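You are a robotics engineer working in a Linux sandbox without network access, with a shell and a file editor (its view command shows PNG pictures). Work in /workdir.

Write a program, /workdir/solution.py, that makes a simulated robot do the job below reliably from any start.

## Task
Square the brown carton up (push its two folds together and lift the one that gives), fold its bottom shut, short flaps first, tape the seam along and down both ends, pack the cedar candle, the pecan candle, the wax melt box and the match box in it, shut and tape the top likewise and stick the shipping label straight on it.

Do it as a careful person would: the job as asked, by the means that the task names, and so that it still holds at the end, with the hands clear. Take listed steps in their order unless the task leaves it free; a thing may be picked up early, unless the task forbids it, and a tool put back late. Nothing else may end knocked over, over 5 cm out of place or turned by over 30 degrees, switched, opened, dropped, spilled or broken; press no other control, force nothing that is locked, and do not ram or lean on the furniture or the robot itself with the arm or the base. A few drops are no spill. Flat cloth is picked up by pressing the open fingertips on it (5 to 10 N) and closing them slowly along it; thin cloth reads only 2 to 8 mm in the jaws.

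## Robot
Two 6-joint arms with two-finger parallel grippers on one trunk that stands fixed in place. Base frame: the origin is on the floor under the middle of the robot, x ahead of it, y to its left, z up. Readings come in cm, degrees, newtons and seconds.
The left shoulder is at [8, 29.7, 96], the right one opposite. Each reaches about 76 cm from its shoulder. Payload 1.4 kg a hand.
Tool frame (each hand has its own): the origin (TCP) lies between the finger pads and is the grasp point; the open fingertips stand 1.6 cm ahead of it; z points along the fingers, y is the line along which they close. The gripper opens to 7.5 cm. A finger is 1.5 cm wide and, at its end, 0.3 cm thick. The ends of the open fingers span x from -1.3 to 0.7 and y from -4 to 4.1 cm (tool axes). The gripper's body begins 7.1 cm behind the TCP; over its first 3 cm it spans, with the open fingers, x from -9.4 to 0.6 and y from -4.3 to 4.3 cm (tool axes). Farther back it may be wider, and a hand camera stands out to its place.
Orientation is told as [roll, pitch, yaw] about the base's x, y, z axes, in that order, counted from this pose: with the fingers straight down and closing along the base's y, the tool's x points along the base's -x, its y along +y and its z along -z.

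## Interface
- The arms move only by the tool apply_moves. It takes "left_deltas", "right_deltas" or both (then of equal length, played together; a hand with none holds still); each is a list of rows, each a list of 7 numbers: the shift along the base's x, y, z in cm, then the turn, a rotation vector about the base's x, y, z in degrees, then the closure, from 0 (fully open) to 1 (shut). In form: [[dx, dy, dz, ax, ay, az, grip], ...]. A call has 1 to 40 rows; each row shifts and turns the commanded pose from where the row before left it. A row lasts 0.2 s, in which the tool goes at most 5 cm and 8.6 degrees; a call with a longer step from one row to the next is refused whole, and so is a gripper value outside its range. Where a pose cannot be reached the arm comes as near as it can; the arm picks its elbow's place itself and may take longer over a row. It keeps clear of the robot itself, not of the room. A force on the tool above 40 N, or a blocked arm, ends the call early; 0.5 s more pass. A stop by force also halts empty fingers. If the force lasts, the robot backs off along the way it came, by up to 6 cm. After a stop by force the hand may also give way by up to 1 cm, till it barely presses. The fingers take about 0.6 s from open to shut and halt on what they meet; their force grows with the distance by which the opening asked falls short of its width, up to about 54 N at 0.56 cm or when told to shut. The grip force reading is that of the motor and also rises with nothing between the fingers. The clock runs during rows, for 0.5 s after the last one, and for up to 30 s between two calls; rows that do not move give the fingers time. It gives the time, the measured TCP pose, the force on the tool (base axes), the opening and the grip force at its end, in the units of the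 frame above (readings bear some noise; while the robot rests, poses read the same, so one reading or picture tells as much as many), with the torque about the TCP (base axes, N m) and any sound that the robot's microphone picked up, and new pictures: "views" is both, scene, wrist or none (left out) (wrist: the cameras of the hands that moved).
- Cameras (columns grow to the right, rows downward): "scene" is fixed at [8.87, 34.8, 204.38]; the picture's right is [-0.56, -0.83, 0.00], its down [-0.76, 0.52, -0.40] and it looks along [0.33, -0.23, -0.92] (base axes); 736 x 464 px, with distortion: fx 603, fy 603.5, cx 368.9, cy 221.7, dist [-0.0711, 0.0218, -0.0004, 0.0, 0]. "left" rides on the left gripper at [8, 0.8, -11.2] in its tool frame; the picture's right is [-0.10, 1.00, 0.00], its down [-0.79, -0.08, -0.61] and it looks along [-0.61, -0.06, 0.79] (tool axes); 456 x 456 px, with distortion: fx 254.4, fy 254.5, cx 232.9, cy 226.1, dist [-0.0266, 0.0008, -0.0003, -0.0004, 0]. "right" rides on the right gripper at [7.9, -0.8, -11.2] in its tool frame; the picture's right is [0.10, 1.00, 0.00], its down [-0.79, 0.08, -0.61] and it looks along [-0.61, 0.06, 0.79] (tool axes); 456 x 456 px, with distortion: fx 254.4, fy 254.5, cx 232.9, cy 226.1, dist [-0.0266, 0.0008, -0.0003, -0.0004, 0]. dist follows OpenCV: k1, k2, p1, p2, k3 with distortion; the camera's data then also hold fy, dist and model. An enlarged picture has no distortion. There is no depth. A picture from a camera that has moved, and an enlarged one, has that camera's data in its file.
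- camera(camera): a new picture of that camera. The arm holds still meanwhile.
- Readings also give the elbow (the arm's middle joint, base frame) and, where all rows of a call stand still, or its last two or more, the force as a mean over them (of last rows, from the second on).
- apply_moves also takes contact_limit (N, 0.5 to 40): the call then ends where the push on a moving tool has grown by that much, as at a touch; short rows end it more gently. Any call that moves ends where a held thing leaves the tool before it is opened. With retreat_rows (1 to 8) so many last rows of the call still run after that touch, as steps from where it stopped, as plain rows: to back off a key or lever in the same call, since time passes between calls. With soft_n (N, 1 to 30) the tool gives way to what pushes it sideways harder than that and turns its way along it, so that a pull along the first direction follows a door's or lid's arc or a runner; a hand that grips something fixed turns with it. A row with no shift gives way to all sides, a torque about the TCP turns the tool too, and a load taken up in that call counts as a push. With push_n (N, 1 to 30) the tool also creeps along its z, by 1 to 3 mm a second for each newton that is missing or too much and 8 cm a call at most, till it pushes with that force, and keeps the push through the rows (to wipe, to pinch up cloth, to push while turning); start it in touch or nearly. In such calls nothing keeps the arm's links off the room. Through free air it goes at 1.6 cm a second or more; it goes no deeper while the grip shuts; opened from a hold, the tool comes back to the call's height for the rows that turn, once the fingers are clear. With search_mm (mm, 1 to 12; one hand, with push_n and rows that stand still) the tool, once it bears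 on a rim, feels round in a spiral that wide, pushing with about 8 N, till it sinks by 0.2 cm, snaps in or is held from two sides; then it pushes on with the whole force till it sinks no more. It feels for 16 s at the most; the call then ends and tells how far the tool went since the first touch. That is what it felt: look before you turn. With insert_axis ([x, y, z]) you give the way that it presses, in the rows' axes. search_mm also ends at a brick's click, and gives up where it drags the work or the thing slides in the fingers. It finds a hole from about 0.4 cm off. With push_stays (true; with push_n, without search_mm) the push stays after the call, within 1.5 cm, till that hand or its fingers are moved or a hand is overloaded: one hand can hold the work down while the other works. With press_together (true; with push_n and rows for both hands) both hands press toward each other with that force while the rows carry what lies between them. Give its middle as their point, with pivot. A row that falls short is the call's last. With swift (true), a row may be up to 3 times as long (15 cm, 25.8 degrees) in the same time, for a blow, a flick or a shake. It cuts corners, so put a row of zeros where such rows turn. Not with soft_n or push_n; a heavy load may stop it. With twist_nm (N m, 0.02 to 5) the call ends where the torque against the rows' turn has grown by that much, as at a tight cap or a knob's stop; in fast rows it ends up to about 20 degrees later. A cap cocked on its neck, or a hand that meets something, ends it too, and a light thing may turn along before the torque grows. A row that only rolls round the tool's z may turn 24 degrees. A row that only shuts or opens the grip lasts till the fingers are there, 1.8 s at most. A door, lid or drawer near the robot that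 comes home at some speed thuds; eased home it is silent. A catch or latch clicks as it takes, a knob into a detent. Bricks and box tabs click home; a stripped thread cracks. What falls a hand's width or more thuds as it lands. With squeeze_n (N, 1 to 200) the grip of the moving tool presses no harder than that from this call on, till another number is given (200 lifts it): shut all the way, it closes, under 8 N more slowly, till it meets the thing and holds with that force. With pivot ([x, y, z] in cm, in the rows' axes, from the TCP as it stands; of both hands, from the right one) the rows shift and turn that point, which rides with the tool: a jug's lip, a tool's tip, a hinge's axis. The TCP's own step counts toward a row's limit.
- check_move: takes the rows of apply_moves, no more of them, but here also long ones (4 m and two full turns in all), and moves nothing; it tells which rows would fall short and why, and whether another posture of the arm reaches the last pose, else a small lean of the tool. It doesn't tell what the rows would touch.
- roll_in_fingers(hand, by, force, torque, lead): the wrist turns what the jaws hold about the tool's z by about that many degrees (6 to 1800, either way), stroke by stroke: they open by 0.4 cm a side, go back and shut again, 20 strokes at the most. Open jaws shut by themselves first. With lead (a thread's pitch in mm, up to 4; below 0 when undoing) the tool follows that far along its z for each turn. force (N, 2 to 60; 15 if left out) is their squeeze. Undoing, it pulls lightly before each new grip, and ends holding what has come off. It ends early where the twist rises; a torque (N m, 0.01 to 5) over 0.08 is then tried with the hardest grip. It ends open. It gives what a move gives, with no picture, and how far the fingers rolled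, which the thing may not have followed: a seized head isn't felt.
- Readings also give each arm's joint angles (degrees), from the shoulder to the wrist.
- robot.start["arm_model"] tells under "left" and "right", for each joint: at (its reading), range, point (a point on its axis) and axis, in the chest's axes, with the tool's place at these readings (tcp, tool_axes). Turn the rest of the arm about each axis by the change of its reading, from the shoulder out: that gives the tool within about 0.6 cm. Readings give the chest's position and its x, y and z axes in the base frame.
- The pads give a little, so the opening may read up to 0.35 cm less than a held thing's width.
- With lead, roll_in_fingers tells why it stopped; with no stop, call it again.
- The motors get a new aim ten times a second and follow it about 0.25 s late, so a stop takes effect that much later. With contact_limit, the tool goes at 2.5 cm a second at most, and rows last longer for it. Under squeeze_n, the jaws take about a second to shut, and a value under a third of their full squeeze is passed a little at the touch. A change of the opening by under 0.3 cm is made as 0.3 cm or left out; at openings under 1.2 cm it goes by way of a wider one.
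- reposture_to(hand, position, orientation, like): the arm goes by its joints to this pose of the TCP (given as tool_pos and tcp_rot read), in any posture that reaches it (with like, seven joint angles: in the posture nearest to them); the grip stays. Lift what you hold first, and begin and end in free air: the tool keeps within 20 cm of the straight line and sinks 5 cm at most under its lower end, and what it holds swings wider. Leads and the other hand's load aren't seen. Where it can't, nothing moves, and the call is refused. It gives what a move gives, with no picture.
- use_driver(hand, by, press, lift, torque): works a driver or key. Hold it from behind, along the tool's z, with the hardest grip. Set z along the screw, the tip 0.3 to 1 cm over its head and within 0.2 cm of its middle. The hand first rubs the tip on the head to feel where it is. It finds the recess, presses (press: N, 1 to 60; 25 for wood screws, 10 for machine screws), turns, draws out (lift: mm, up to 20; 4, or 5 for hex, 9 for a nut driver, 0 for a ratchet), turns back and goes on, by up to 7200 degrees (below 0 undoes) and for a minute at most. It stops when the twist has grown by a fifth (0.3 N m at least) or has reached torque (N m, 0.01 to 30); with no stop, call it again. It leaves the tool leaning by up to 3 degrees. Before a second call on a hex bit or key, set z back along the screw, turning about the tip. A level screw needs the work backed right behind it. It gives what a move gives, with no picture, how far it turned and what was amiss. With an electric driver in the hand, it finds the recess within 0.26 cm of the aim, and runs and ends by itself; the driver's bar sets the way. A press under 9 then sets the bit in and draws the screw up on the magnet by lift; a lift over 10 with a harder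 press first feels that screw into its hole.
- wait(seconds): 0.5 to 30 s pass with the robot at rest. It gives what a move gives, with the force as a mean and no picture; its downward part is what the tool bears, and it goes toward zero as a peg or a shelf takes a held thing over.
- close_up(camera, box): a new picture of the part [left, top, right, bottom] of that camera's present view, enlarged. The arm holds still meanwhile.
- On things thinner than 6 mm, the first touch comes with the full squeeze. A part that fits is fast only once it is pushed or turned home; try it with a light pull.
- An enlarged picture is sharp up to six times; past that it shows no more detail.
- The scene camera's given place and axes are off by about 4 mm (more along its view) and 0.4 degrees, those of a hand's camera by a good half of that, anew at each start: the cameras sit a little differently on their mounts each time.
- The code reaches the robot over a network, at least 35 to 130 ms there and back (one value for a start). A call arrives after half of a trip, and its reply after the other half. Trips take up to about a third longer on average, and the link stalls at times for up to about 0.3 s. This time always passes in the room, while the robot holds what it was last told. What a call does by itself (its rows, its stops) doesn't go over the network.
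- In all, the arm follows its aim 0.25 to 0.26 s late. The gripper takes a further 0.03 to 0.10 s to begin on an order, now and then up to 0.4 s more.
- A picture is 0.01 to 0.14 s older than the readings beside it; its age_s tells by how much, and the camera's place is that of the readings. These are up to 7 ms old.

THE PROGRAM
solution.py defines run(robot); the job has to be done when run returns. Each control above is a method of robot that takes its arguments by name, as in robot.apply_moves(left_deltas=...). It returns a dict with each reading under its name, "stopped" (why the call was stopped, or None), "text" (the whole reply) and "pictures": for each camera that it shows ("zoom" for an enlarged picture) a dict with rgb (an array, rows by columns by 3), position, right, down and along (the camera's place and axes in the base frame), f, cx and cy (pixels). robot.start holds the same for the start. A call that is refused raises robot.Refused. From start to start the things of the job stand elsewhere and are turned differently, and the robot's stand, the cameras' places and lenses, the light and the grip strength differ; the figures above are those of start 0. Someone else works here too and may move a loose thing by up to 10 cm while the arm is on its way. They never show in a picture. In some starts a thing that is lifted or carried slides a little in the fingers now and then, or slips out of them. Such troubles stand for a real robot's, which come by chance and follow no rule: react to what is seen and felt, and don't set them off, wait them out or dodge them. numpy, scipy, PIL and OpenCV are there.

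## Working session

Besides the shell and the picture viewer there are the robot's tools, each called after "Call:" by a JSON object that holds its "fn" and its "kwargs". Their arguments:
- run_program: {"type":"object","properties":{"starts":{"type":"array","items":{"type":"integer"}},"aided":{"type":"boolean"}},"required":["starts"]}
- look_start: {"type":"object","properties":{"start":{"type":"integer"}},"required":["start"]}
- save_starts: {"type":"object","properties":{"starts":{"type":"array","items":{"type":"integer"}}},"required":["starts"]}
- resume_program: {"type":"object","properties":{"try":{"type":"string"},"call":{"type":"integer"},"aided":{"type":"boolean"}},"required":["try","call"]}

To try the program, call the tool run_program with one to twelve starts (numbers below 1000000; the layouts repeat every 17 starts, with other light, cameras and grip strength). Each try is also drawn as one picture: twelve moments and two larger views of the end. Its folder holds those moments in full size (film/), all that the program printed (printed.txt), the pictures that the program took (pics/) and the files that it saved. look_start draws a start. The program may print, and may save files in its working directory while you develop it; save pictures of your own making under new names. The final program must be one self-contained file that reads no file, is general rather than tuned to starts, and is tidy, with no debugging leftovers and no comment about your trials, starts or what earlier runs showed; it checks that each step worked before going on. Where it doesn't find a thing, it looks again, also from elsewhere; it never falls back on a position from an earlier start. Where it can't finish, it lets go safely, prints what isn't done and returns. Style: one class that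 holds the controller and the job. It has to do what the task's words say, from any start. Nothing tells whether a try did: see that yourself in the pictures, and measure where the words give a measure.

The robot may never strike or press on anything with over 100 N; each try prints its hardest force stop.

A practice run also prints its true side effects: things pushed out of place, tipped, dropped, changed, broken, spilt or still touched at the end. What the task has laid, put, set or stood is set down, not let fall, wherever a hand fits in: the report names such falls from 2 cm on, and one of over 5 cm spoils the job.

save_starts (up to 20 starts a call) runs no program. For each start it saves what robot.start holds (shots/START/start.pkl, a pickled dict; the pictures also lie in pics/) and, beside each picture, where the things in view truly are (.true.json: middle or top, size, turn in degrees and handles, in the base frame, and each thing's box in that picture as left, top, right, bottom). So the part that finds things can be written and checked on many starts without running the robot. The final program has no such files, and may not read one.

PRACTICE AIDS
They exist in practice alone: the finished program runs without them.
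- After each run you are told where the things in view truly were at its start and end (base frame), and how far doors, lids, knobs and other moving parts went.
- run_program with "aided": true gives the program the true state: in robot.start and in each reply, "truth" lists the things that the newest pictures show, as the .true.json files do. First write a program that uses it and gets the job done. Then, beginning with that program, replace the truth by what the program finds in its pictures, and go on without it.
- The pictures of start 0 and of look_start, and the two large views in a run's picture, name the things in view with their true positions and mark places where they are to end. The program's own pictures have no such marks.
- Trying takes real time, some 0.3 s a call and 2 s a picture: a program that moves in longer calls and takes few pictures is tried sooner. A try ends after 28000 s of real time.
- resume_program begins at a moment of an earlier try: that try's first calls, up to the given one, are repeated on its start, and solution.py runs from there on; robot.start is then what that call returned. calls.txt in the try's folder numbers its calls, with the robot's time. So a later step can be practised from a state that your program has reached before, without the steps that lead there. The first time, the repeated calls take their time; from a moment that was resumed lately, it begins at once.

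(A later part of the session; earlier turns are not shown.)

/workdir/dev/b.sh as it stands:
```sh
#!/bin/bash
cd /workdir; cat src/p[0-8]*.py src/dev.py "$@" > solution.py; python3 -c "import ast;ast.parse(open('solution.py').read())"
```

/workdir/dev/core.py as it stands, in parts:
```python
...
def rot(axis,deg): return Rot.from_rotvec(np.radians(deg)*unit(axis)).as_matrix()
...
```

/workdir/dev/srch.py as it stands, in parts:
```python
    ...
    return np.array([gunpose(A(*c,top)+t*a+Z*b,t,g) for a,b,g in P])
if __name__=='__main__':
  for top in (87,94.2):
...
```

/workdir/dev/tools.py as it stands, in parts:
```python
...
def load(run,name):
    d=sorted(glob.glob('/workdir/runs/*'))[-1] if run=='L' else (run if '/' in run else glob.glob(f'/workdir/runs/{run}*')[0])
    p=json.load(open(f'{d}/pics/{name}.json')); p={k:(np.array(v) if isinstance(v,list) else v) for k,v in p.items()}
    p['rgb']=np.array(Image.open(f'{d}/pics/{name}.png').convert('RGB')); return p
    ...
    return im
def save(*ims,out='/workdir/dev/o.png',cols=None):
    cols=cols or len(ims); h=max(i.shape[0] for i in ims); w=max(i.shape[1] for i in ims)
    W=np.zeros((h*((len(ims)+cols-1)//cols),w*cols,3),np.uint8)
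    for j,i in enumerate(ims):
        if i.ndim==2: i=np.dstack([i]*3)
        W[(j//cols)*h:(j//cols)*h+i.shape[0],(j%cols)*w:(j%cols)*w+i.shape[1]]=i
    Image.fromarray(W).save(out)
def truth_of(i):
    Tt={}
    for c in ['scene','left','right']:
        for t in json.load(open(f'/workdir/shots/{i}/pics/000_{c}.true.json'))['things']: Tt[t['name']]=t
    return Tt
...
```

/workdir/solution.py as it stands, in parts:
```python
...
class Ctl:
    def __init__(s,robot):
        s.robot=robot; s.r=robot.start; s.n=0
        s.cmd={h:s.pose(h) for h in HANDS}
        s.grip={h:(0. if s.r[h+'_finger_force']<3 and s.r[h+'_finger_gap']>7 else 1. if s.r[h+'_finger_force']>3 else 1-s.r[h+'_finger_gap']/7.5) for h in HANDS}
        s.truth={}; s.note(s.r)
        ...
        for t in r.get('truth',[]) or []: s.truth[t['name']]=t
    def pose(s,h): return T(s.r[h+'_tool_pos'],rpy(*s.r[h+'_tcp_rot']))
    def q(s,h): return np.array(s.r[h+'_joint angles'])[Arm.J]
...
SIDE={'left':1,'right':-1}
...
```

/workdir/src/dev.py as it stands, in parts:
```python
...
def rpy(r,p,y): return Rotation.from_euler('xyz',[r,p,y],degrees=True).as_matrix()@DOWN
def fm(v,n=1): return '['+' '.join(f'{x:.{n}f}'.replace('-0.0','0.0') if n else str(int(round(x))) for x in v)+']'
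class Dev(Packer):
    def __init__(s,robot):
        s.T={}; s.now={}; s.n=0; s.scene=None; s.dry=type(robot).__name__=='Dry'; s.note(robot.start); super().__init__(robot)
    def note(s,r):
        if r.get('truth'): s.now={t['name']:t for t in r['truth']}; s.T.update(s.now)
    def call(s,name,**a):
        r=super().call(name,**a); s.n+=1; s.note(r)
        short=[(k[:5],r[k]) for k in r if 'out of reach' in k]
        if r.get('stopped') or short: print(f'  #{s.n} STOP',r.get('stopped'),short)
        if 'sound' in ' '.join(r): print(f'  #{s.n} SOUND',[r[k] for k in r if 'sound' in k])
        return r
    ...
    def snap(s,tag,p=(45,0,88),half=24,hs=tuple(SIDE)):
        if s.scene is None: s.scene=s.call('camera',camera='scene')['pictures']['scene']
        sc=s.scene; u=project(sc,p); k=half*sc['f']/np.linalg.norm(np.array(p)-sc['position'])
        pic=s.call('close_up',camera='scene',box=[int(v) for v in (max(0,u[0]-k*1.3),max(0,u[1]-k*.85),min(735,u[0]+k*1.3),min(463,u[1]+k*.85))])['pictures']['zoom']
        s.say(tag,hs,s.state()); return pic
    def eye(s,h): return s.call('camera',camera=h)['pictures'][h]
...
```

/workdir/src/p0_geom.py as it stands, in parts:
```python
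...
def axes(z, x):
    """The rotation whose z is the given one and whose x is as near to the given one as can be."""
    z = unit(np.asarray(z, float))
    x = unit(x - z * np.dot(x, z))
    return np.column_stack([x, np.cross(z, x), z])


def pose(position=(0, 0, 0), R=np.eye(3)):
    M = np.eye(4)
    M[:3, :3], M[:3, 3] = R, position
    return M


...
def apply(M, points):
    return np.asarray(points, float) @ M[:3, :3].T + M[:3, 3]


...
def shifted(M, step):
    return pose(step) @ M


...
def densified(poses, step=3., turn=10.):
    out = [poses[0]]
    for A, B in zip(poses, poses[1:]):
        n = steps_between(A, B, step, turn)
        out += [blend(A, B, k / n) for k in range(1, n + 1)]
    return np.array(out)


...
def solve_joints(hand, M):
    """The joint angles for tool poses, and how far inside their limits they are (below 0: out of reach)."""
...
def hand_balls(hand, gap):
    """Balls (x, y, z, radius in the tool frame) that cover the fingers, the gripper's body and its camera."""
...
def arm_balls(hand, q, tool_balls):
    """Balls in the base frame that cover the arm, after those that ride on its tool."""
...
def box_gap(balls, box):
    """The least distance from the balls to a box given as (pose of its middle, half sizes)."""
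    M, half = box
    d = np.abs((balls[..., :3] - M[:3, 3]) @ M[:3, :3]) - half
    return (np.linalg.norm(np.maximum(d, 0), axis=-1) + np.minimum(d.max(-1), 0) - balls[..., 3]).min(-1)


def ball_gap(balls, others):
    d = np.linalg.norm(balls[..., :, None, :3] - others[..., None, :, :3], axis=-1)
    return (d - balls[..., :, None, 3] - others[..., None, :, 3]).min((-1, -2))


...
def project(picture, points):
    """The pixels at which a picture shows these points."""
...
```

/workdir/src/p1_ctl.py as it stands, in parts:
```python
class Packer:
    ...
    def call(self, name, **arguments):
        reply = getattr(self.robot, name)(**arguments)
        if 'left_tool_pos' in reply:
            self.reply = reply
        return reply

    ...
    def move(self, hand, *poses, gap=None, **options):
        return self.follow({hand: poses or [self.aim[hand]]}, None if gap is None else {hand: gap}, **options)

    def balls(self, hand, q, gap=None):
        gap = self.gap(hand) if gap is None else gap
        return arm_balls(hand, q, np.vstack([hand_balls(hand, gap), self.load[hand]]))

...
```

View /workdir/start0/pics/000_scene.png

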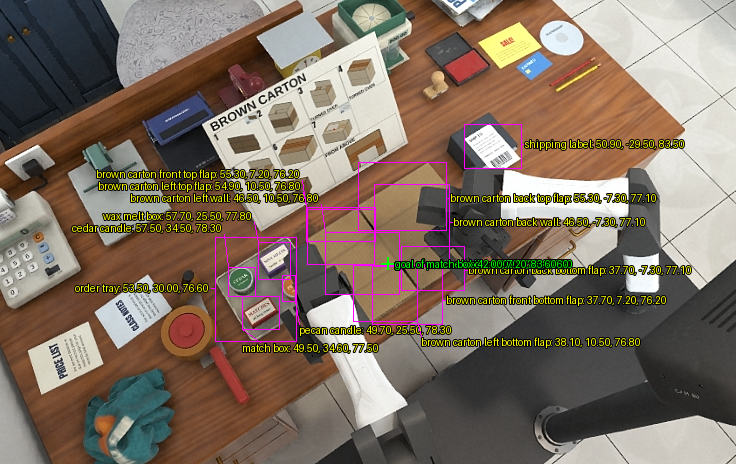

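View /workdir/dev/gun.png

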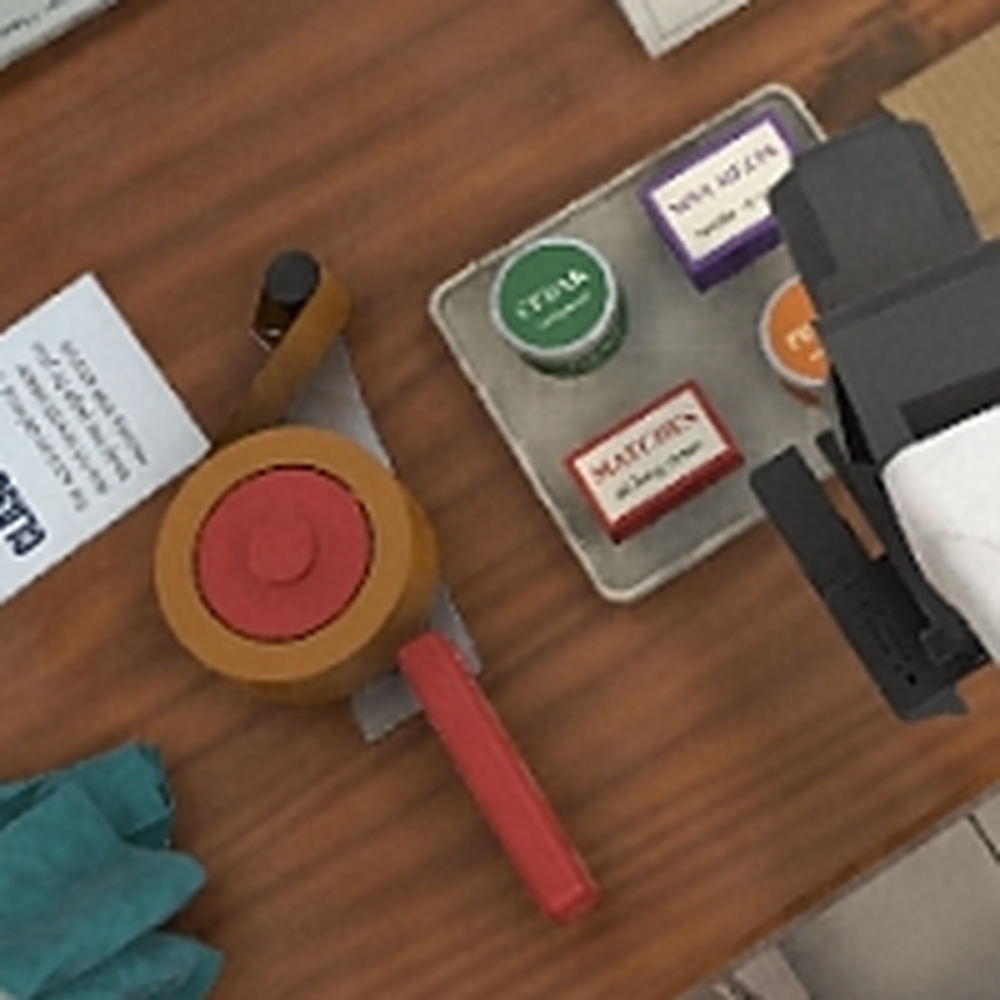

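View /workdir/dev/board.png

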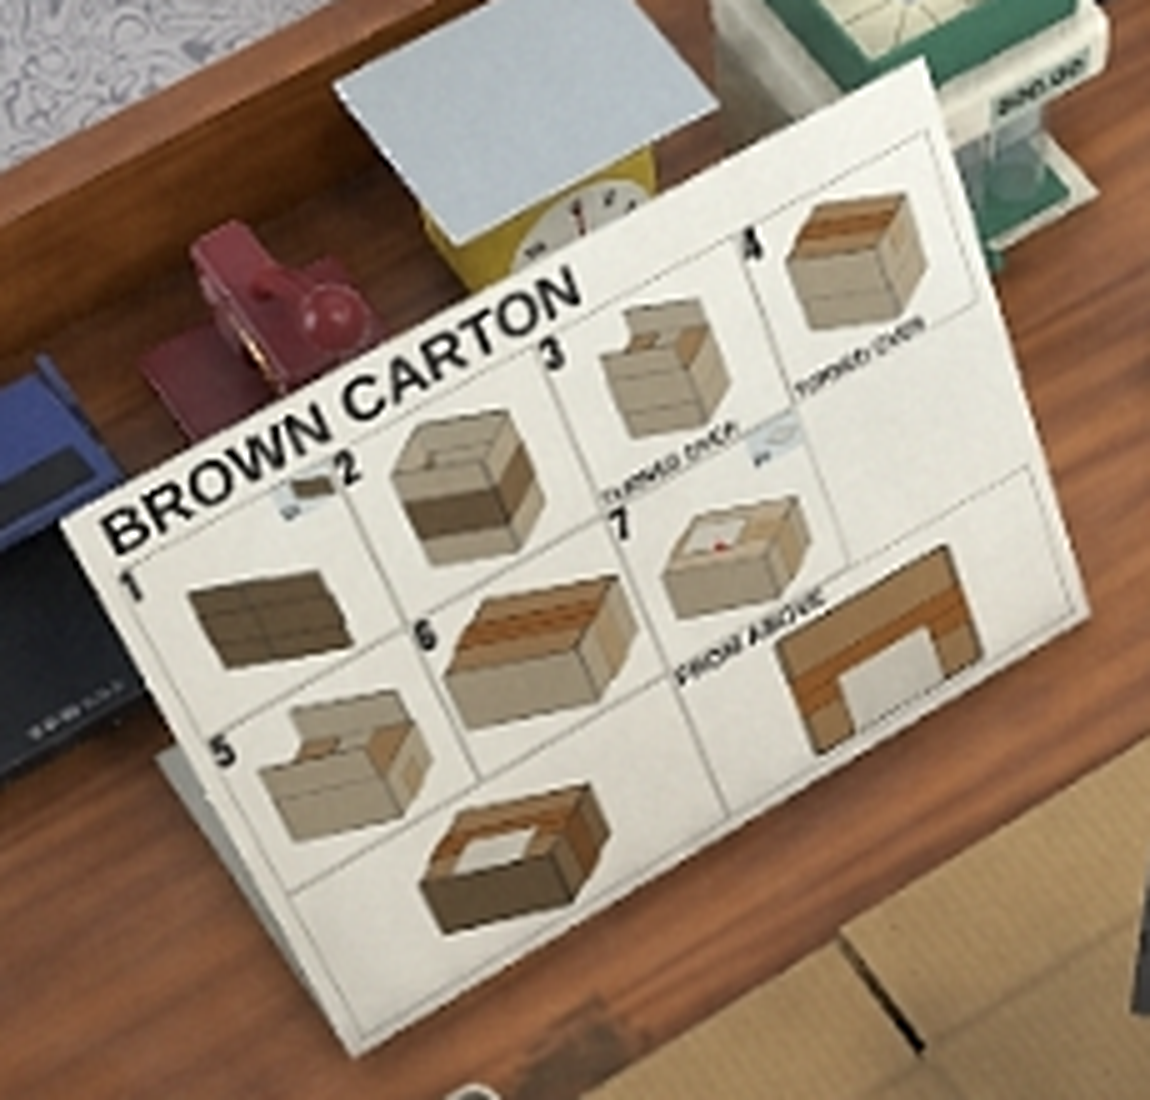

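```bash
cd /workdir; ls runs; python3 -c "
import json
for t in json.load(open('shots/5/pics/000_scene.true.json'))['things']: print(t)
" | cut -c1-330 | head -40; tail -5 runs/018*/calls.txt | cut -c1-200
```

```text
002_start0
003_start0
004_start3
005_start0
006_start0
007_start0
008_start0
009_start7
010_start9
011_start5
012_start5
013_start5
014_start5
015_start5
016_start5
017_start5
018_start5
019_start5
{'name': 'brown carton', 'centre': [46.2, 3.0, 76.2], 'size': [21.0, 10.1, 0.4], 'yaw': -92.0, 'tilt': 0, 'foot_top_z': [76.0, 76.3]}
{'name': 'cedar candle', 'centre': [62.0, 29.4, 78.3], 'size': [5.4, 5.4, 3.8], 'yaw': -91.0, 'tilt': 0, 'foot_top_z': [76.4, 80.2], 'box': [190, 262, 225, 295]}
{'name': 'brown carton inside', 'top': [41.7, 3.2, 83.6], 'size': [19.8, 13.3], 'yaw': -92.0}
{'name': 'pecan candle', 'centre': [54.0, 20.6, 78.3], 'size': [5.4, 5.4, 3.8], 'yaw': -91.0, 'tilt': 0, 'foot_top_z': [76.4, 80.2], 'box': [256, 266, 289, 300]}
{'name': 'wax melt box', 'centre': [62.0, 20.4, 77.8], 'size': [7.0, 4.8, 2.8], 'yaw': -91.0, 'tilt': 0, 'foot_top_z': [76.4, 79.2], 'box': [225, 227, 273, 272]}
{'name': 'match box', 'centre': [54.0, 29.7, 77.5], 'size': [6.6, 4.0, 2.2], 'yaw': -91.0, 'tilt': 0, 'foot_top_z': [76.4, 78.6], 'box': [210, 295, 255, 336]}
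{'name': 'shipping label', 'centre': [49.3, -35.9, 83.5], 'size': [7.6, 11.4, 0.0], 'yaw': -118.0, 'tilt': 0, 'foot_top_z': [83.4, 83.6], 'box': [499, 82, 553, 143]}
{'name': 'brown carton back bottom flap', 'centre': [36.8, -11.1, 77.1], 'handles': [[33.8, -14.4, 77.1]], 'moves': 'turns', 'axis': [-0.04, -1.0, 0.0], 'pivot': [40.5, -11.2, 77.1], 'now': 0.0, 'shut_open': [90.0, 0.0], 'box': [411, 230, 503, 299]}
{'name': 'brown carton back wall', 'centre': [45.6, -11.5, 77.1], 'moves': 'turns', 'axis': [-1.0, 0.04, 0.0], 'pivot': [45.1, -21.9, 76.9], 'now': 178.0, 'shut_open': [90.0, 0.0], 'box': [376, 173, 467, 268]}
{'name': 'brown carton front bottom flap', 'centre': [37.5, 3.4, 76.2], 'handles': [[34.7, 6.9, 76.2]], 'moves': 'turns', 'axis': [0.04, 1.0, 0.0], 'pivot': [41.1, 3.2, 76.2], 'now': 0.0, 'shut_open': [90.0, 0.0], 'box': [350, 267, 461, 348]}
{'name': 'brown carton left bottom flap', 'centre': [38.0, 6.6, 76.8], 'handles': [[35.0, 4.4, 76.9]], 'moves': 'turns', 'axis': [-0.04, -1.0, 0.03], 'pivot': [41.7, 6.5, 76.8], 'now': 0.0, 'shut_open': [90.0, 0.0], 'box': [346, 267, 432, 345]}
{'name': 'brown carton left wall', 'centre': [46.3, 6.3, 76.8], 'moves': 'turns', 'axis': [-1.0, 0.04, 0.0], 'pivot': [46.0, -1.0, 76.9], 'now': 2.0, 'shut_open': [90.0, 0.0], 'box': [315, 227, 408, 314]}
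{'name': 'brown carton back top flap', 'centre': [54.3, -11.8, 77.1], 'handles': [[57.2, -12.0, 77.1]], 'moves': 'turns', 'axis': [0.04, 1.0, 0.0], 'pivot': [50.6, -11.7, 77.1], 'now': 0.0, 'shut_open': [90.0, 0.0], 'box': [355, 137, 456, 224]}
{'name': 'brown carton front top flap', 'centre': [55.0, 2.6, 76.2], 'handles': [[57.8, 2.5, 76.2]], 'moves': 'turns', 'axis': [-0.04, -1.0, 0.0], 'pivot': [51.3, 2.8, 76.2], 'now': 0.0, 'shut_open': [90.0, 0.0], 'box': [293, 196, 378, 266]}
{'name': 'brown carton left top flap', 'centre': [54.7, 5.9, 76.8], 'handles': [[57.6, 5.8, 76.8]], 'moves': 'turns', 'axis': [0.04, 1.0, -0.03], 'pivot': [51.0, 6.1, 76.8], 'now': 0.0, 'shut_open': [90.0, 0.0], 'box': [294, 198, 377, 271]}
{'name': 'teal t-shirt', 'centre': [49.1, 63.9, 79.1], 'corners': [[58.4, 68.8, 76.1], [39.3, 71.6, 77.8], [40.2, 61.8, 83.4], [56.2, 53.5, 76.2]], 'top_z': 86.1, 'own_corners': [[45.9, 62.8, 76.9], [48.5, 62.2, 76.1], [54.9, 55.3, 76.1], [46.4, 73.9, 76.2]], 'lies_open': 0.21, 'neck': [53.4, 65.6, 76.2], 'box': [30, 388, 138, 4
92 159.3 s close_up
93 161.0 s apply_moves
94 161.1 s close_up
95 191.7 s wait
96 191.7 s close_up
```

```bash
cd /workdir; cat > dev/lib.py <<'EOF'
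import sys,json,glob,pickle
from PIL import Image
for f in sorted(glob.glob('/workdir/src/p[0-8]*.py')): pass
exec(''.join(open(f).read() for f in sorted(glob.glob('/workdir/src/p[0-8]*.py')))+open('/workdir/src/dev.py').read())
def rundir(run): return sorted(glob.glob('/workdir/runs/*'))[-1] if run=='L' else (run if '/' in run else glob.glob(f'/workdir/runs/{run}*')[0])
def load(run,name):
    d=rundir(run); f=sorted(glob.glob(f'{d}/pics/{name}*.png'))[0][:-4]
    p=json.load(open(f+'.json')); p={k:(np.array(v) if isinstance(v,list) else v) for k,v in p.items()}
    p['rgb']=np.array(Image.open(f+'.png').convert('RGB')); return p
def ortho(pic,x0,x1,y0,y1,z,k=40,grid=1,M=np.eye(4)):
    xs=x1-(np.arange(int((x1-x0)*k))+.5)/k; ys=y1-(np.arange(int((y1-y0)*k))+.5)/k
    P=apply(M,np.stack(np.broadcast_arrays(xs[:,None],ys[None,:],z),-1))
    uv=project(pic,P).astype(np.float32)
    im=cv2.remap(pic['rgb'],uv[...,0],uv[...,1],cv2.INTER_CUBIC)
    if grid:
        for x in range(int(np.ceil(x0)),int(x1)+1):
            if x%grid: continue
            cv2.putText(im,str(x),(0,int((x1-x)*k)+4),0,.35,(255,255,0))
            for y in range(int(np.ceil(y0)),int(y1)+1):
                if y%grid==0: cv2.circle(im,(int((y1-y)*k),int((x1-x)*k)),1,(0,255,255),-1)
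        for y in range(int(np.ceil(y0)),int(y1)+1):
            if y%grid==0: cv2.putText(im,str(y),(int((y1-y)*k)-7,10),0,.35,(255,255,0))
    return im
def save(*ims,out='/workdir/dev/o.png',cols=None,s=1):
    if s!=1: ims=[cv2.resize(i,None,fx=s,fy=s,interpolation=cv2.INTER_AREA if s<1 else cv2.INTER_CUBIC) for i in ims]
    cols=cols or len(ims); h=max(i.shape[0] for i in ims); w=max(i.shape[1] for i in ims)
    W=np.zeros((h*((len(ims)+cols-1)//cols),w*cols,3),np.uint8)
    for j,i in enumerate(ims):
        if i.ndim==2: i=np.dstack([i]*3)
        W[(j//cols)*h:(j//cols)*h+i.shape[0],(j%cols)*w:(j%cols)*w+i.shape[1]]=i
    Image.fromarray(W).save(out)
def truth_of(i):
    Tt={}
    for c in ['scene','left','right']:
        for t in json.load(open(f'/workdir/shots/{i}/pics/000_{c}.true.json'))['things']: Tt[t['name']]=t
    return Tt
OFF={0:(0,0),1:(-10,-5),2:(5,-5),3:(5,5),4:(0,5),5:(5,-5),6:(-5,0),7:(-5,0),8:(-10,-5),9:(-10,0),10:(0,-5),11:(-5,-5),12:(-5,5),13:(-5,5),14:(-10,-5),15:(0,-5),16:(0,10)}
EOF
cat > dev/s2.py <<'EOF'
exec(open('/workdir/dev/lib.py').read())
ROLLER=vec(16.55,-3.3,0)
def gun(C,s,h,g):
    # C: x travel, z up, origin top centre
    R=np.column_stack([vec(sin(g),0,-cos(g)),vec(-cos(g),0,-sin(g)),vec(0,1,0)])
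    return C@pose(vec(s,0,h)-R@ROLLER,R)
print(np.linalg.det(gun(np.eye(4),0,0,0)[:3,:3]))
for g0 in (15,45):
  print('first wall',g0)
  way=[(-14,-5,g0),(-12,-5,g0),(-12,0,g0),(-10.8,1.2,min(g0,20)),(-6,1.2,0),(0,1.2,-25),(10.8,1.2,-45),(12,0,-50),(12,-5,-50),(14,-6,-20)]
  for phi in (0,20,35):
    G=pose((-1.5,0,0),axes(vec(sin(phi),0,-cos(phi)),X))
    for top in (93.5,86.2):
        print(' phi',phi,'top',top)
        for x in (35,40,45,50):
            o=f'  x{x}: '
            for az in (-15,0,15,30,45,60,75,90,105):
                best=[]
                for y in (-15,-10,-5,0,5,10):
                    C=pose((x,y,top),rot(Z,az)); P=densified([gun(C,*w)@G for w in way])
                    q,m=solve_joints('left',P); b=arm_balls('left',q,hand_balls('left',2))
                    pl=box_gap(b,(pose((4.5,0,87.8)),vec(12.5,42.5,2.5))).min()
                    best.append((min(m.min(),pl*4),y))
                m,y=max(best); o+=f'{az}:{m:.0f}@{y} ' if m>0 else ''
            print(o)
EOF
python3 dev/s2.py
```

```text
1.0
first wall 15
 phi 0 top 93.5
  x35: 0:11@0 15:19@0 30:19@0 45:19@10 60:19@10 75:17@10 90:5@10 
  x40: 15:20@0 30:19@-5 45:20@-5 60:22@5 75:25@10 90:11@10 105:3@5 
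  x45: 30:28@0 45:29@5 60:35@10 75:33@10 90:19@10 105:7@10 
  x50: 45:45@-5 60:43@10 75:35@10 90:29@10 105:15@10 
 phi 0 top 86.2
  x35: 
  x40: 60:6@5 75:8@10 90:1@10 
  x45: 30:16@0 45:18@5 60:23@-15 75:13@10 90:4@10 
  x50: 30:13@0 45:31@-15 60:28@-10 75:18@10 90:9@10 105:2@10 
 phi 20 top 93.5
  x35: 30:34@-15 45:37@-10 60:34@0 75:27@10 90:21@10 
  x40: 30:2@-5 45:37@-10 60:37@0 75:32@10 90:25@10 
  x45: 45:38@-10 60:39@0 75:37@10 90:14@10 
  x50: 60:39@0 75:39@10 
 phi 20 top 86.2
  x35: 30:8@5 45:8@-10 60:8@-10 75:8@5 90:10@10 
  x40: 30:8@5 45:8@-10 60:8@5 75:15@0 90:17@10 
  x45: 45:14@0 60:20@5 75:33@10 90:26@10 
  x50: 45:28@-5 60:38@-5 75:40@5 90:32@10 
 phi 35 top 93.5
  x35: 45:28@-5 60:25@5 75:17@10 
  x40: 45:13@-5 60:26@5 75:22@10 
  x45: 60:27@5 75:9@10 
  x50: 
 phi 35 top 86.2
  x35: 45:22@0 60:22@5 75:22@5 90:11@10 
  x40: 45:22@-5 60:22@10 75:25@10 90:0@10 
  x45: 60:28@0 75:30@10 
  x50: 60:30@0 75:32@10 
first wall 45
 phi 0 top 93.5
  x35: 15:5@0 30:5@-5 45:5@0 60:5@-5 75:5@5 90:5@10 
  x40: 15:5@0 30:5@10 45:5@-10 60:7@0 75:19@10 90:11@10 
  x45: 30:9@-5 45:12@5 60:22@5 75:30@10 90:19@10 
  x50: 45:29@-5 60:29@-5 75:35@10 90:18@10 
 phi 0 top 86.2
  x35: 
  x40: 75:0@10 90:1@10 
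  x45: 60:0@10 75:2@0 90:4@10 
  x50: 30:0@0 45:0@10 60:0@-5 75:12@5 90:9@10 
 phi 20 top 93.5
  x35: 30:18@-10 45:18@5 60:18@0 75:14@10 
  x40: 30:2@-5 45:18@5 60:18@10 75:17@10 
  x45: 45:18@0 60:21@0 75:21@10 
  x50: 60:32@5 75:25@10 
 phi 20 top 86.2
  x35: 
  x40: 75:4@10 
  x45: 60:5@10 75:21@10 
  x50: 45:13@0 60:22@5 75:25@10 
 phi 35 top 93.5
  x35: 45:24@0 60:12@10 
  x40: 60:23@10 
  x45: 60:14@10 
  x50: 
 phi 35 top 86.2
  x35: 
  x40: 
  x45: 60:1@10 
  x50: 60:18@5 
```

```bash
cd /workdir; cat > dev/e8.py <<'EOF'
def run(robot):
    c=Dev(robot); P=(45,-3,82)
    c.snap('held',P)
    a0=c.aim['right']
    for k in range(4):
        c.call('wait',seconds=30); c.snap('held+30',P,hs=[])
    c.move('right',shifted(a0,vec(0,-6,1)),shifted(a0,vec(0,-12,2)),shifted(a0,vec(0,-20,10)),step=1); c.snap('rel',P)
    for t in (2,5,15,30,30):
        c.call('wait',seconds=t); c.snap(f'free+{t}',P,hs=[])
EOF
dev/b.sh dev/e8.py; sed -n 20,30p runs/014*/calls.txt; cat runs/014*/printed.txt | cut -c1-220; cat runs/015*/printed.txt | cut -c1-200; cat runs/016*/printed.txt | cut -c1-200
```

```text
20 29.8 s apply_moves
21 29.8 s close_up
22 31.4 s apply_moves
23 31.5 s close_up
24 34.4 s apply_moves
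25 34.5 s close_up
26 36.9 s apply_moves
27 37.0 s close_up
28 39.7 s apply_moves
29 39.8 s close_up
30 41.8 s apply_moves
#7 F16 |l tip[46.9 14.2 76.1] r[-27 -5 0] F[0 15 10] g0.0 |r tip[45.2 -20.3 78.6] r[3 -5 -2] F[0 -12 -0] g0.0
     bbf=-0 brown[46.2, 4.4, 76.2]y-93t0 btf=-0 bw=168 fbf=0 ftf=0 lbf=0 ltf=0 lw=12
#10 th30 |l tip[46.9 14.3 76.1] r[-27 -5 0] F[-0 12 10] g0.0 |r tip[45 -19.3 81.8] r[-2 -5 -2] F[0 -13 2] g0.0
     bbf=-0 brown[46.1, 4.4, 76.2]y-93t0 btf=-0 bw=155 fbf=0 ftf=0 lbf=0 ltf=0 lw=25
#12 th45 |l tip[47 14.3 76.1] r[-27 -5 0] F[-1 9 4] g0.0 |r tip[45.1 -17.4 85.4] r[-7 -7 -1] F[-1 -10 4] g0.0
     bbf=-0 brown[46.1, 4.3, 76.2]y-93t0 btf=-0 bw=138 ftf=0 lbf=0 ltf=0 lw=42 rbf=-0
#14 th60 |l tip[46.5 12.8 76.3] r[-27 -5 0] F[-2 9 -1] g0.0 |r tip[45.6 -16.1 88.1] r[-10 -9 0] F[-2 -7 5] g0.0
     bbf=-0 brown[45.9, 2.7, 76.3]y-92t1 btf=-0 bw=121 fbf=0 ftf=0 lbf=0 ltf=0 lw=59 rbf=-0
#16 th75 |l tip[46.3 9.1 76.8] r[-27 -5 0] F[-2 6 -1] g0.0 |r tip[45.9 -15.3 90.1] r[-13 -12 1] F[-5 -5 5] g0.0
     bbf=-0 brown[45.7, -1.1, 76.5]y-91t2 btf=-0 bw=98 ftf=0 lbf=0 ltf=0 lw=82 rbf=-0 rw=82
#18 th90 |l tip[46.5 4.6 77.2] r[-36 -5 0] F[1 2 0] g0.0 |r tip[45.4 -15 89.5] r[-17 -11 2] F[-3 -5 -0] g0.0
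     bbf=-0 brown[45.4, -5.6, 76.8]y-94t3 btf=-0 bw=76 ftf=0 lbf=0 ltf=2 lw=104 rbf=-0 rw=104
#20 th75 F0 |l tip[46.3 8.6 76.2] r[-27 -4 0] F[1 -0 -1] g0.0 |r tip[45.1 -17.1 89.5] r[-18 -10 1] F[0 -0 0] g0.0
     bbf=0 brown[45.4, -2.2, 76.2]y-93t0 btf=0 bw=101 ftf=0 lbf=0 ltf=1 lw=79 rbf=-0 rw=79
#22 th60 F0 |l tip[46.6 11.8 76.2] r[-27 -4 0] F[2 -2 -0] g0.0 |r tip[45.2 -17.3 88.2] r[-14 -9 -0] F[2 1 1] g0.0
     bbf=0 brown[45.7, 1.1, 76.2]y-93t0 btf=0 bw=116 ftf=0 lbf=0 ltf=1 lw=64 rbf=-0 rw=64
#24 th90 F4 |l tip[46.4 4.7 77.2] r[-35 -5 -0] F[0 2 -0] g0.0 |r tip[45.3 -15.1 89.6] r[-17 -11 2] F[-3 -3 -0] g0.0
     bbf=0 brown[45.4, -5.6, 76.7]y-94t3 btf=0 bw=77 ftf=0 lbf=0 ltf=1 lw=103 rbf=-0 rw=103
#26 th110 F4 |l tip[46.2 5 76.8] r[-54 -4 1] F[0 2 0] g0.0 |r tip[45.4 -10.5 88.6] r[-17 -11 2] F[-3 -4 -0] g0.0
     bbf=0 brown[45.2, -5.2, 76.7]y-94t2 btf=0 bw=60 ftf=0 lbf=0 ltf=1 lw=120 rbf=-0 rw=120
#28 th90 F0 |l tip[45.9 5.4 76.2] r[-36 -3 1] F[0 2 1] g0.0 |r tip[45 -16.4 89.5] r[-21 -10 2] F[3 2 1] g0.0
     bbf=0 brown[45.1, -5.0, 76.2]y-93t0 btf=0 bw=85 ftf=0 lbf=0 ltf=1 lw=95 rbf=-0 rw=95
#30 th75 F-1 |l tip[46.4 8.2 76.2] r[-28 -4 0] F[2 -2 -0] g0.0 |r tip[45.1 -17.6 89.5] r[-19 -9 1] F[2 2 1] g0.0
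     bbf=0 brown[45.2, -4.8, 76.2]y-93t0 btf=0 bw=91 ftf=0 lbf=0 ltf=1 lw=89 rbf=-0 rw=89
#31 wait |l tip[46.4 8.2 76.2] r[-28 -4 0] F[2 -2 -0] g0.0 |r tip[45.1 -17.6 89.5] r[-19 -9 1] F[2 2 1] g0.0
     bbf=0 brown[45.2, -4.8, 76.2]y-93t0 btf=0 bw=91 ftf=0 lbf=0 ltf=1 lw=89 rbf=-0 rw=89
#1 free |l tip[36.1 26.9 99.9] r[1 -35 -30] F[0 -1 -2] g3.4 |r tip[35.6 -27.7 100.1] r[1 -26 -1] F[0 1 -1] g0.0
     K[45. -8.6 82.6] x[0.06 0.99 0.14] z[1. -0.06 -0.01] bw=117 lw=63 rw=63
  STOP None [('left ', 'row 22 (row 22: joint 4 at its end (1 is at the shoulder); short by 0.7 cm and 0.0 degrees)')]
#4 pre |l tip[31.3 -1.6 94.3] r[85 5 -139] F[0 2 2] g3.4
#5 at |l tip[35.2 -10.2 90.6] r[85 5 -139] F[-1 1 2] g3.4
     K[45.3 -9.5 82.2] x[0.08 0.97 0.21] z[1. -0.09 0.01] bw=128 lw=52 rw=52
#7 grip |l tip[35.3 -10.2 90.6] r[85 5 -139] F[-0 2 2] g0.0
#8 mid |l tip[43.8 -7.2 105.6] r[54 -27 -128] F[-1 1 -1] g0.0
     K[45.3 -9.8 81.6] x[0.06 0.98 0.18] z[1. -0.06 -0. ] bw=128 ltf=1 lw=52
  STOP None [('left ', "row 8 (row 8: the arm can't take that pose from this posture; short by 0.8 cm and 3.0 degrees)")]
#10 end |l tip[51.2 -4.8 103.9] r[19 -43 -105] F[-0 -1 -0] g0.0
     K[45.4 -9.4 81.7] x[0.03 0.98 0.21] z[1. -0.04 0.03] bw=128 ltf=1 lw=52
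  STOP None [('left ', "row 2 (row 2: the arm can't take that pose from this posture; short by 0.4 cm and 1.0 degrees)")]
#12 down |l tip[51.2 -4.4 102.7] r[16 -44 -102] F[-2 1 -0] g0.0
     K[45.4 -9.4 81.7] x[0.03 0.98 0.21] z[1. -0.04 0.03] bw=128 ltf=1 lw=52
  STOP None [('left ', "row 3 (row 3: the arm can't take that pose from this posture; short by 2.0 cm and 0.0 degrees)")]
#15 rel |l tip[50.7 -1.7 104 ] r[13 -43 -100] F[2 -1 -0] g3.0
     K[45.4 -9.4 81.7] x[0.03 0.98 0.21] z[1. -0.04 0.03] bw=128 ltf=1 lw=52
#17 pre |l tip[35.8 5 83.4] r[-42 -15 12] F[-1 -1 1] g0.0 |r tip[35.3 -21.9 76.6] r[42 -14 -13] F[0 1 1] g0.0
#18 a30 |l tip[35.9 0.4 82.1] r[-35 -16 10] F[-2 1 1] g0.0 |r tip[35.3 -16.6 77 ] r[36 -15 -11] F[-0 -0 -1] g0.0
     K[49.4 -6.6 81. ] x[0.33 0.91 0.25] z[0.94 -0.33 -0.03] bw=135 ltf=1 lw=45
#20 a60 |l tip[37.6 -1.7 81.4] r[-28 -17 9] F[-1 1 -1] g0.0 |r tip[37.3 -14.8 77.6] r[29 -17 -9] F[-1 -1 -1] g0.0
     K[52.1 -4.6 81.9] x[0.37 0.9 0.23] z[0.93 -0.38 0.01] bbf=1 bw=131 lw=49 rw=49
#22 a90 |l tip[39.9 -2.6 81.2] r[-20 -17 6] F[-3 3 0] g0.0 |r tip[40.4 -14.2 78.2] r[22 -18 -8] F[-1 -3 0] g0.0
     K[55.8 -3.4 82. ] x[0.34 0.91 0.22] z[0.94 -0.35 0.01] bbf=2 bw=130 lw=50 rbf=1 rw=50
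#24 a50 |l tip[36.8 -1.5 80.9] r[-29 -16 8] F[2 -1 -1] g0.0 |r tip[36.7 -15 77.3] r[31 -15 -10] F[1 0 -1] g0.0
     K[55.9 -3. 82.2] x[0.31 0.93 0.21] z[0.94 -0.33 0.05] bbf=2 bw=131 lw=49 rbf=1 rw=49
#26 a120 |l tip[42 -2.2 81.6] r[-8 -16 2] F[-5 4 2] g0.0 |r tip[43.5 -15.4 78.4] r[10 -19 -6] F[-1 -4 1] g0.0
     K[58.1 -1.5 82.3] x[0.19 0.96 0.2 ] z[0.98 -0.2 0.05] bbf=3 bw=130 lbf=1 lw=50 rw=50
#28 a145 |l tip[43.8 -1.6 81.9] r[-5 -17 0] F[-3 2 1] g0.0 |r tip[45.3 -15.9 78.3] r[6 -20 -3] F[-2 -1 1] g0.0
     K[59.5 -0.4 82.3] x[0.1 0.98 0.19] z[0.99 -0.11 0.05] bbf=2 bw=129 lbf=2 lw=51 rbf=1 rw=51
#30 a100 |l tip[41.3 -3 80.5] r[-16 -18 4] F[2 -0 -1] g0.0 |r tip[41.1 -13.6 77.9] r[17 -17 -5] F[2 2 -1] g0.0
     K[59. -0.1 82.3] x[0.13 0.97 0.2 ] z[0.99 -0.15 0.05] bbf=2 bw=130 lbf=2 lw=50 rbf=1 rw=50
#32 off |l tip[41.2 0.8 90 ] r[-16 -17 5] F[-1 -0 -2] g0.0 |r tip[40.7 -17.8 87.6] r[18 -17 -6] F[-1 1 -1] g0.0
     K[59. -0.1 82.3] x[0.13 0.97 0.2 ] z[0.99 -0.15 0.05] bbf=2 bw=130 lbf=2 lw=50 rbf=1 rw=50
#33 wait |l tip[41.2 0.8 90 ] r[-16 -17 5] F[-1 -0 -2] g0.0 |r tip[40.7 -17.8 87.6] r[18 -17 -6] F[-1 1 -1] g0.0
     K[59. -0.1 82.3] x[0.13 0.97 0.2 ] z[0.99 -0.15 0.05] bbf=2 bw=130 lbf=2 lw=50 rbf=1 rw=50
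#1 shift |l tip[45.7 -1.8 76.9] r[-56 -3 2] F[-2 2 -0] g0.0 |r tip[44.9 -17 87.8] r[-18 -10 1] F[3 1 0] g0.0
     K[45. -8.2 84.3] x[0.06 0.95 -0.29] z[1. -0.07 -0.01] bw=57 ltf=1 lw=123
#4 hold |l tip[45.7 -1.7 76.9] r[-55 -2 2] F[-2 5 -0] g0.0 |r tip[44.2 -15.7 86.5] r[-17 -9 -1] F[-2 -7 3] g0.0
     K[44.6 -8.6 83.2] x[0.08 0.98 -0.17] z[1. -0.08 0.02] bw=45 ltf=2 lw=135 rw=135
#6 left off |l tip[35.7 25.2 98 ] r[-4 -18 -19] F[-0 -2 -0] g0.0 |r tip[44.4 -13.1 86.1] r[-11 -9 -2] F[-2 -2 1] g0.0
     K[43.2 -2.9 83. ] x[-0.02 0.98 -0.19] z[1. 0.02 0.04] bw=65 ltf=1 lw=115 rw=115
#8 th140 |r tip[44.2 -11 83 ] r[1 -8 -5] F[2 2 1] g0.0
     K[43.1 0.2 82.3] x[-0.02 0.97 -0.25] z[1. 0.02 0. ] bw=55 lw=125 rw=125
#10 th155 |r tip[44.2 -9.8 81 ] r[10 -9 -6] F[-0 -1 1] g0.0
     K[43.2 2.3 83.1] x[-0.03 0.99 -0.12] z[1. 0.03 -0.01] bw=75 rw=105
#12 th170 |r tip[44.5 -9.3 78 ] r[10 -9 -6] F[-0 -1 2] g0.0
     K[43.2 3.5 83.2] x[-0.03 0.99 -0.11] z[1. 0.03 -0.01] bw=76 rw=104
#14 back155 |r tip[44.5 -9.4 80.8] r[10 -9 -7] F[-1 0 -1] g0.0
     K[43.1 3.5 83.4] x[-0.02 1. -0.06] z[1. 0.02 -0.01] bw=83 rw=97
#16 back140 |r tip[44.7 -11.3 84.6] r[2 -10 -5] F[-2 -2 -1] g0.0
     K[43.2 2.3 83.6] x[-0.02 1. 0.02] z[1. 0.02 0. ] bw=93 rw=87
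#18 back120 |r tip[44.6 -14.9 87.8] r[-16 -10 -1] F[-2 -1 -1] g0.0
     K[43.2 1.8 83.6] x[-0.02 1. 0.04] z[1. 0.02 0. ] bw=96 lw=84 rw=84
#20 back100 |r tip[44.1 -19.1 88.6] r[-17 -9 -1] F[3 2 0] g0.0
     K[43.2 1.7 83.6] x[-0.02 1. 0.03] z[1. 0.02 0.01] bw=96 lw=84 rw=84
#22 off
     K[43.2 1.7 83.6] x[-0.02 1. 0.03] z[1. 0.02 0.01] bw=96 lw=84 rw=84
#23 wait
     K[43.2 1.7 83.6] x[-0.02 1. 0.03] z[1. 0.02 0.01] bw=96 lw=84 rw=84
#24 wait
     K[43.2 1.7 83.6] x[-0.02 1. 0.03] z[1. 0.02 0.01] bw=96 lw=84 rw=84
```

Call:
{"fn": "resume_program", "kwargs": {"try": "014", "call": 26, "aided": true}}

```text
refused: try: one of 008_start0, 009_start7, 010_start9, 011_start5, 012_start5, 013_start5, 014_start5, 015_start5, 016_start5, 017_start5, 018_start5, 019_start5
```

Call:
{"fn": "resume_program", "kwargs": {"try": "014_start5", "call": 26, "aided": true}}

```text
start 5: the program ran to its end; ended at 251 s after 22 calls; force stops 0; side effects: order carton left is still touched; picture: runs/020_start5/film.png
truly, at the start (base frame, cm): brown carton middle [46.2, 3.0, 76.2], turned -92.0 degrees; cedar candle middle [62.0, 29.4, 78.3], turned -91.0 degrees; brown carton inside top [41.7, 3.2, 83.6], turned -92.0 degrees; pecan candle middle [54.0, 20.6, 78.3], turned -91.0 degrees; wax melt box middle [62.0, 20.4, 77.8], turned -91.0 degrees; match box middle [54.0, 29.7, 77.5], turned -91.0 degrees; shipping label middle [49.3, -35.9, 83.5], turned -118.0 degrees; brown carton back bottom flap middle [36.8, -11.1, 77.1], turned to 0.0 degrees (shut 90.0, open 0.0); brown carton back wall middle [45.6, -11.5, 77.1], turned to 178.0 degrees (shut 90.0, open 0.0); brown carton front bottom flap middle [37.5, 3.4, 76.2], turned to 0.0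 degrees (shut 90.0, open 0.0); brown carton left bottom flap middle [38.0, 6.6, 76.8], turned to 0.0 degrees (shut 90.0, open 0.0); brown carton left wall middle [46.3, 6.3, 76.8], turned to 2.0 degrees (shut 90.0, open 0.0); brown carton back top flap middle [54.3, -11.8, 77.1], turned to 0.0 degrees (shut 90.0, open 0.0); brown carton front top flap middle [55.0, 2.6, 76.2], turned to 0.0 degrees (shut 90.0, open 0.0); brown carton left top flap middle [54.7, 5.9, 76.8], turned to 0.0 degrees (shut 90.0, open 0.0); teal t-shirt middle [49.1, 63.9, 79.1], its own corners (two of the hem, then the upper outer ends) [[45.9, 62.8, 76.9], [48.5, 62.2, 76.1], [54.9, 55.3, 76.1], [46.4, 73.9, 76.2]], the middle of its top edge [53.4, 65.6, 76.2], 21% lying open
truly, at the end (base frame, cm): brown carton middle [45.3, -5.4, 76.6], turned -93.0 degrees; cedar candle middle [62.0, 29.4, 78.3], turned -91.0 degrees; pecan candle middle [54.0, 20.6, 78.3], turned -91.0 degrees; wax melt box middle [62.0, 20.4, 77.8], turned -91.0 degrees; match box middle [54.0, 29.7, 77.5], turned -91.0 degrees; shipping label middle [49.3, -35.9, 83.5], turned -118.0 degrees; brown carton left wall middle [45.7, 2.7, 84.0], turned to 71.4 degrees (shut 90.0, open 0.0); brown carton left top flap middle [54.0, 2.1, 84.0], turned to 1.4 degrees (shut 90.0, open 0.0); brown carton left bottom flap middle [37.3, 3.1, 84.0], turned to -0.0 degrees (shut 90.0, open 0.0); brown carton front top flap middle [54.0, -5.9, 76.6], turned to 0.0 degrees (shut 90.0, open 0.0); brown carton front bottom flap middle [36.5, -4.9, 76.6], turned to 0.1 degrees (shut 90.0, open 0.0); brown carton right wall middle [44.5, -18.6, 83.1], turned to 71.4 degrees (shut 90.0, open 0.0); brown carton back wall middle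 [45.0, -10.5, 90.5], turned to 108.6 degrees (shut 90.0, open 0.0); brown carton right top flap middle [52.9, -19.1, 83.1], turned to -0.0 degrees (shut 90.0, open 0.0); brown carton right bottom flap middle [36.2, -18.2, 83.1], turned to -0.0 degrees (shut 90.0, open 0.0); brown carton back top flap middle [53.7, -11.0, 90.5], turned to 0.0 degrees (shut 90.0, open 0.0)
truly, parts that move: brown carton back bottom flap turns from 90 (shut) to 0 (open) degrees: 0 at the start, 0 to 0 on the way, 0 at the end; brown carton back wall turns from 90 (shut) to 0 (open) degrees: 178 at the start, 59.6 to 178 on the way, 108.6 at the end; brown carton front bottom flap turns from 90 (shut) to 0 (open) degrees: 0 at the start, 0 to 0.1 on the way, 0.1 at the end; brown carton left bottom flap turns from 90 (shut) to 0 (open) degrees: 0 at the start, 0 to 0 on the way, -0 at the end; brown carton left wall turns from 90 (shut) to 0 (open) degrees: 2 at the start, 2 to 120.4 on the way, 71.4 at the end; brown carton back top flap turns from 90 (shut) to 0 (open) degrees: 0 at the start, 0 to 0 on the way, 0 at the end; brown carton front top flap turns from 90 (shut) to 0 (open) degrees: 0 at the start, 0 to 0 on the way, 0 at the end; brown carton left top flap turns from 90 (shut) to 0 (open) degrees: 0 at the start, 0 to 1.7 on the way, 1.4 at the end
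#2 held |l [46.2 5.0 76.8] F[0 1 -1] |r [45.4 -10.4 88.6] F[-3 -4 0] w=120 K[45.4 -1.8 83.3] x86/0.03 z[1.00 0.07 0.01]
#4 held+30 w=120 K[45.4 -1.8 83.3] x86/0.03 z[1.00 0.07 0.00]
#6 held+30 w=120 K[45.4 -1.8 83.3] x86/0.03 z[1.00 0.07 0.00]
#8 held+30 w=120 K[45.4 -1.8 83.3] x86/0.03 z[1.00 0.07 0.00]
#10 held+30 w=120 K[45.4 -1.8 83.3] x86/0.02 z[1.00 0.07 0.00]
#12 rel |l [46.1 4.9 77.0] F[0 0 0] |r [45.5 -29.2 97.4] F[1 0 -1] w=71 K[45.1 -8.0 83.5] x87/0.04 z[1.00 0.05 0.00]
#14 free+2 w=71 K[45.1 -8.0 83.5] x87/0.04 z[1.00 0.05 0.00]
#16 free+5 w=71 K[45.1 -8.0 83.5] x87/0.04 z[1.00 0.05 0.00]
#18 free+15 w=71 K[45.1 -8.0 83.5] x87/0.04 z[1.00 0.05 0.00]
#20 free+30 w=71 K[45.1 -8.0 83.5] x87/0.04 z[1.00 0.05 0.00]
#22 free+30 w=71 K[45.1 -8.0 83.5] x87/0.04 z[1.00 0.05 0.00]
```

```bash
cd /workdir; cat > dev/dry.py <<'EOF'
#!/usr/bin/env python3
"""kinematic dry run of solution.py: dry.py START | dry.py RUN:CALL [-v]"""
import io,contextlib,os,sys
exec(open('/workdir/dev/lib.py').read())
class Dry:
    class Refused(Exception): pass
    def __init__(s,arg):
        if ':' in arg:
            run,call=arg.split(':'); d=rundir(run); i=int(d.split('start')[-1])%17
            R=pickle.load(open(d+'/replies.pkl','rb')); n=int(open(d+'/calls.txt').read().split('\n')[-2].split()[0]); k=int(call)-(n-len(R))-1
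            s.start=pickle.load(open(f'/workdir/shots/{i}/start.pkl','rb'))
            for r in R[:k+1]: s.start.update(r)
        else:
            i=int(arg); s.start=pickle.load(open(f'/workdir/shots/{i}/start.pkl','rb')); s.start['truth']=list(truth_of(i).values())
        s.n=0; s.msg=[]; s.ctl=None
        s.M={h:pose(s.start[h+'_tool_pos'],rpy(*s.start[h+'_tcp_rot'])) for h in SIDE}; s.g={h:s.start[h+'_finger_gap'] for h in SIDE}
    def reply(s):
        r=dict(s.start); r['stopped']=None; r['text']=''
        for k in [k for k in r if 'out of reach' in k]: del r[k]
        for h in SIDE:
            r[h+'_tool_pos']=list(s.M[h][:3,3]); r[h+'_tcp_rot']=list(Rotation.from_matrix(s.M[h][:3,:3]@DOWN).as_euler('xyz',degrees=True)); r[h+'_finger_gap']=s.g[h]
        r['pictures']=dict(s.start['pictures'],zoom=s.start['pictures']['scene']); return r
    def apply_moves(s,left_deltas=None,right_deltas=None,**kw):
        s.n+=1; D={h:d for h,d in zip(SIDE,(left_deltas,right_deltas)) if d}; W={}; c=s.ctl
        def w(k,v,lim):
            if v<lim: W[k]=min(W.get(k,99),round(float(v),1))
        for i in range(len(next(iter(D.values())))):
            for h,d in D.items():
                r=d[i]; assert np.linalg.norm(r[:3])<=5 and np.linalg.norm(r[3:6])<=8.6
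                s.M[h]=pose(s.M[h][:3,3]+r[:3],Rotation.from_rotvec(r[3:6],degrees=True).as_matrix()@s.M[h][:3,:3]); s.g[h]=7.5*(1-r[6])
            Q={h:solve_joints(h,s.M[h]) for h in SIDE}; B={h:c.balls(h,Q[h][0],s.g[h]) for h in SIDE}
            for h in D:
                q,m=Q[h]; w(f'{h[0]}:j{np.minimum(q-JOINT_LOW,JOINT_HIGH-q).argmin()}',m,4)
                for k,b in c.world.items(): w(f'{h[0]}:{k}',box_gap(B[h],b),1.5 if k in('robot','mast') else .5)
            w('arms',ball_gap(B['left'],B['right']),1.5)
        if W: s.msg.append(f'{c.n+1}:'+' '.join(f'{k}={v}' for k,v in W.items()))
        return s.reply()
    def camera(s,**k): s.n+=1; return s.reply()
    close_up=wait=camera
if __name__=='__main__':
    os.chdir('/tmp'); ns={}; exec(open('/workdir/solution.py').read(),ns)
    d=Dry(sys.argv[1])
    try:
        with contextlib.redirect_stdout(sys.stdout if '-v' in sys.argv else io.StringIO()): ns['run'](d)
    finally: print(' | '.join(d.msg) or 'clear', f'({d.n} calls)')
EOF
python3 - <<'EOF'
import re
s=open('/workdir/src/dev.py').read()
s=s.replace("s.note(robot.start); super().__init__(robot)","s.note(robot.start); s.log=[]; super().__init__(robot)\n        if s.dry: robot.ctl=s")
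s=s.replace("s.n+=1; s.note(r)\n","s.n+=1; s.note(r); s.log.append({k:v for k,v in r.items() if k not in('pictures','text')})\n")
s+='''def run(robot):
    c=Dev(robot)
    try: experiment(c)
    finally:
        if not c.dry: pickle.dump(c.log,open('replies.pkl','wb'))
'''
open('/workdir/src/dev.py','w').write(s)
EOF
cat > dev/t.py <<'EOF'
exec(open('/workdir/dev/lib.py').read())
for i in range(17):
    Tt=truth_of(i); o=vec(*OFF[i],0)
    its=[Tt[n] for n in('cedar candle','pecan candle','wax melt box','match box') if n in Tt]
    tc=np.mean([x['centre'] for x in its],0)-o; t=Tt.get('teal t-shirt'); g=Tt.get('red tape gun'); c=Tt['brown carton']; l=Tt['shipping label']
    print(i,OFF[i],'tray',fm(tc[:2]),len(its),round(its[0]['yaw']+90),'gun',g and (fm(g['centre']-o),g['yaw']),'carton',fm((c['centre']-o)[:2]),c['yaw']+90,'label',fm((l['centre']-o)[:2]),l['yaw']+90,'shirt',t and fm((np.array(t['corners'])-o)[:,:2].ravel(),0))
print(truth_of(0).keys()); print([t for i in range(17) for t in truth_of(i).values() if 'gun' in t['name']][0])
EOF
python3 dev/t.py
```

```text
0 (0, 0) tray [53.6 30.0] 4 0 gun None carton [46.5 7.2] 0.0 label [50.9 -29.5] 0.0 shirt None
1 (-10, -5) tray [53.6 30.0] 4 0 gun None carton [46.5 7.2] 0.0 label [50.9 -29.5] 0.0 shirt None
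2 (5, -5) tray [54.2 30.7] 4 1 gun ('[48.8 49.3 78.9]', 1.0) carton [47.1 8.2] -12.0 label [49.4 -24.1] -5.0 shirt [53 74 34 77 35 67 51 58]Traceback (most recent call last):
  File "/workdir/dev/t.py", line 5, in <module>
    tc=np.mean([x['centre'] for x in its],0)-o; t=Tt.get('teal t-shirt'); g=Tt.get('red tape gun'); c=Tt['brown carton']; l=Tt['shipping label']
                                                                                                      ~~^^^^^^^^^^^^^^^^
KeyError: 'brown carton'
```

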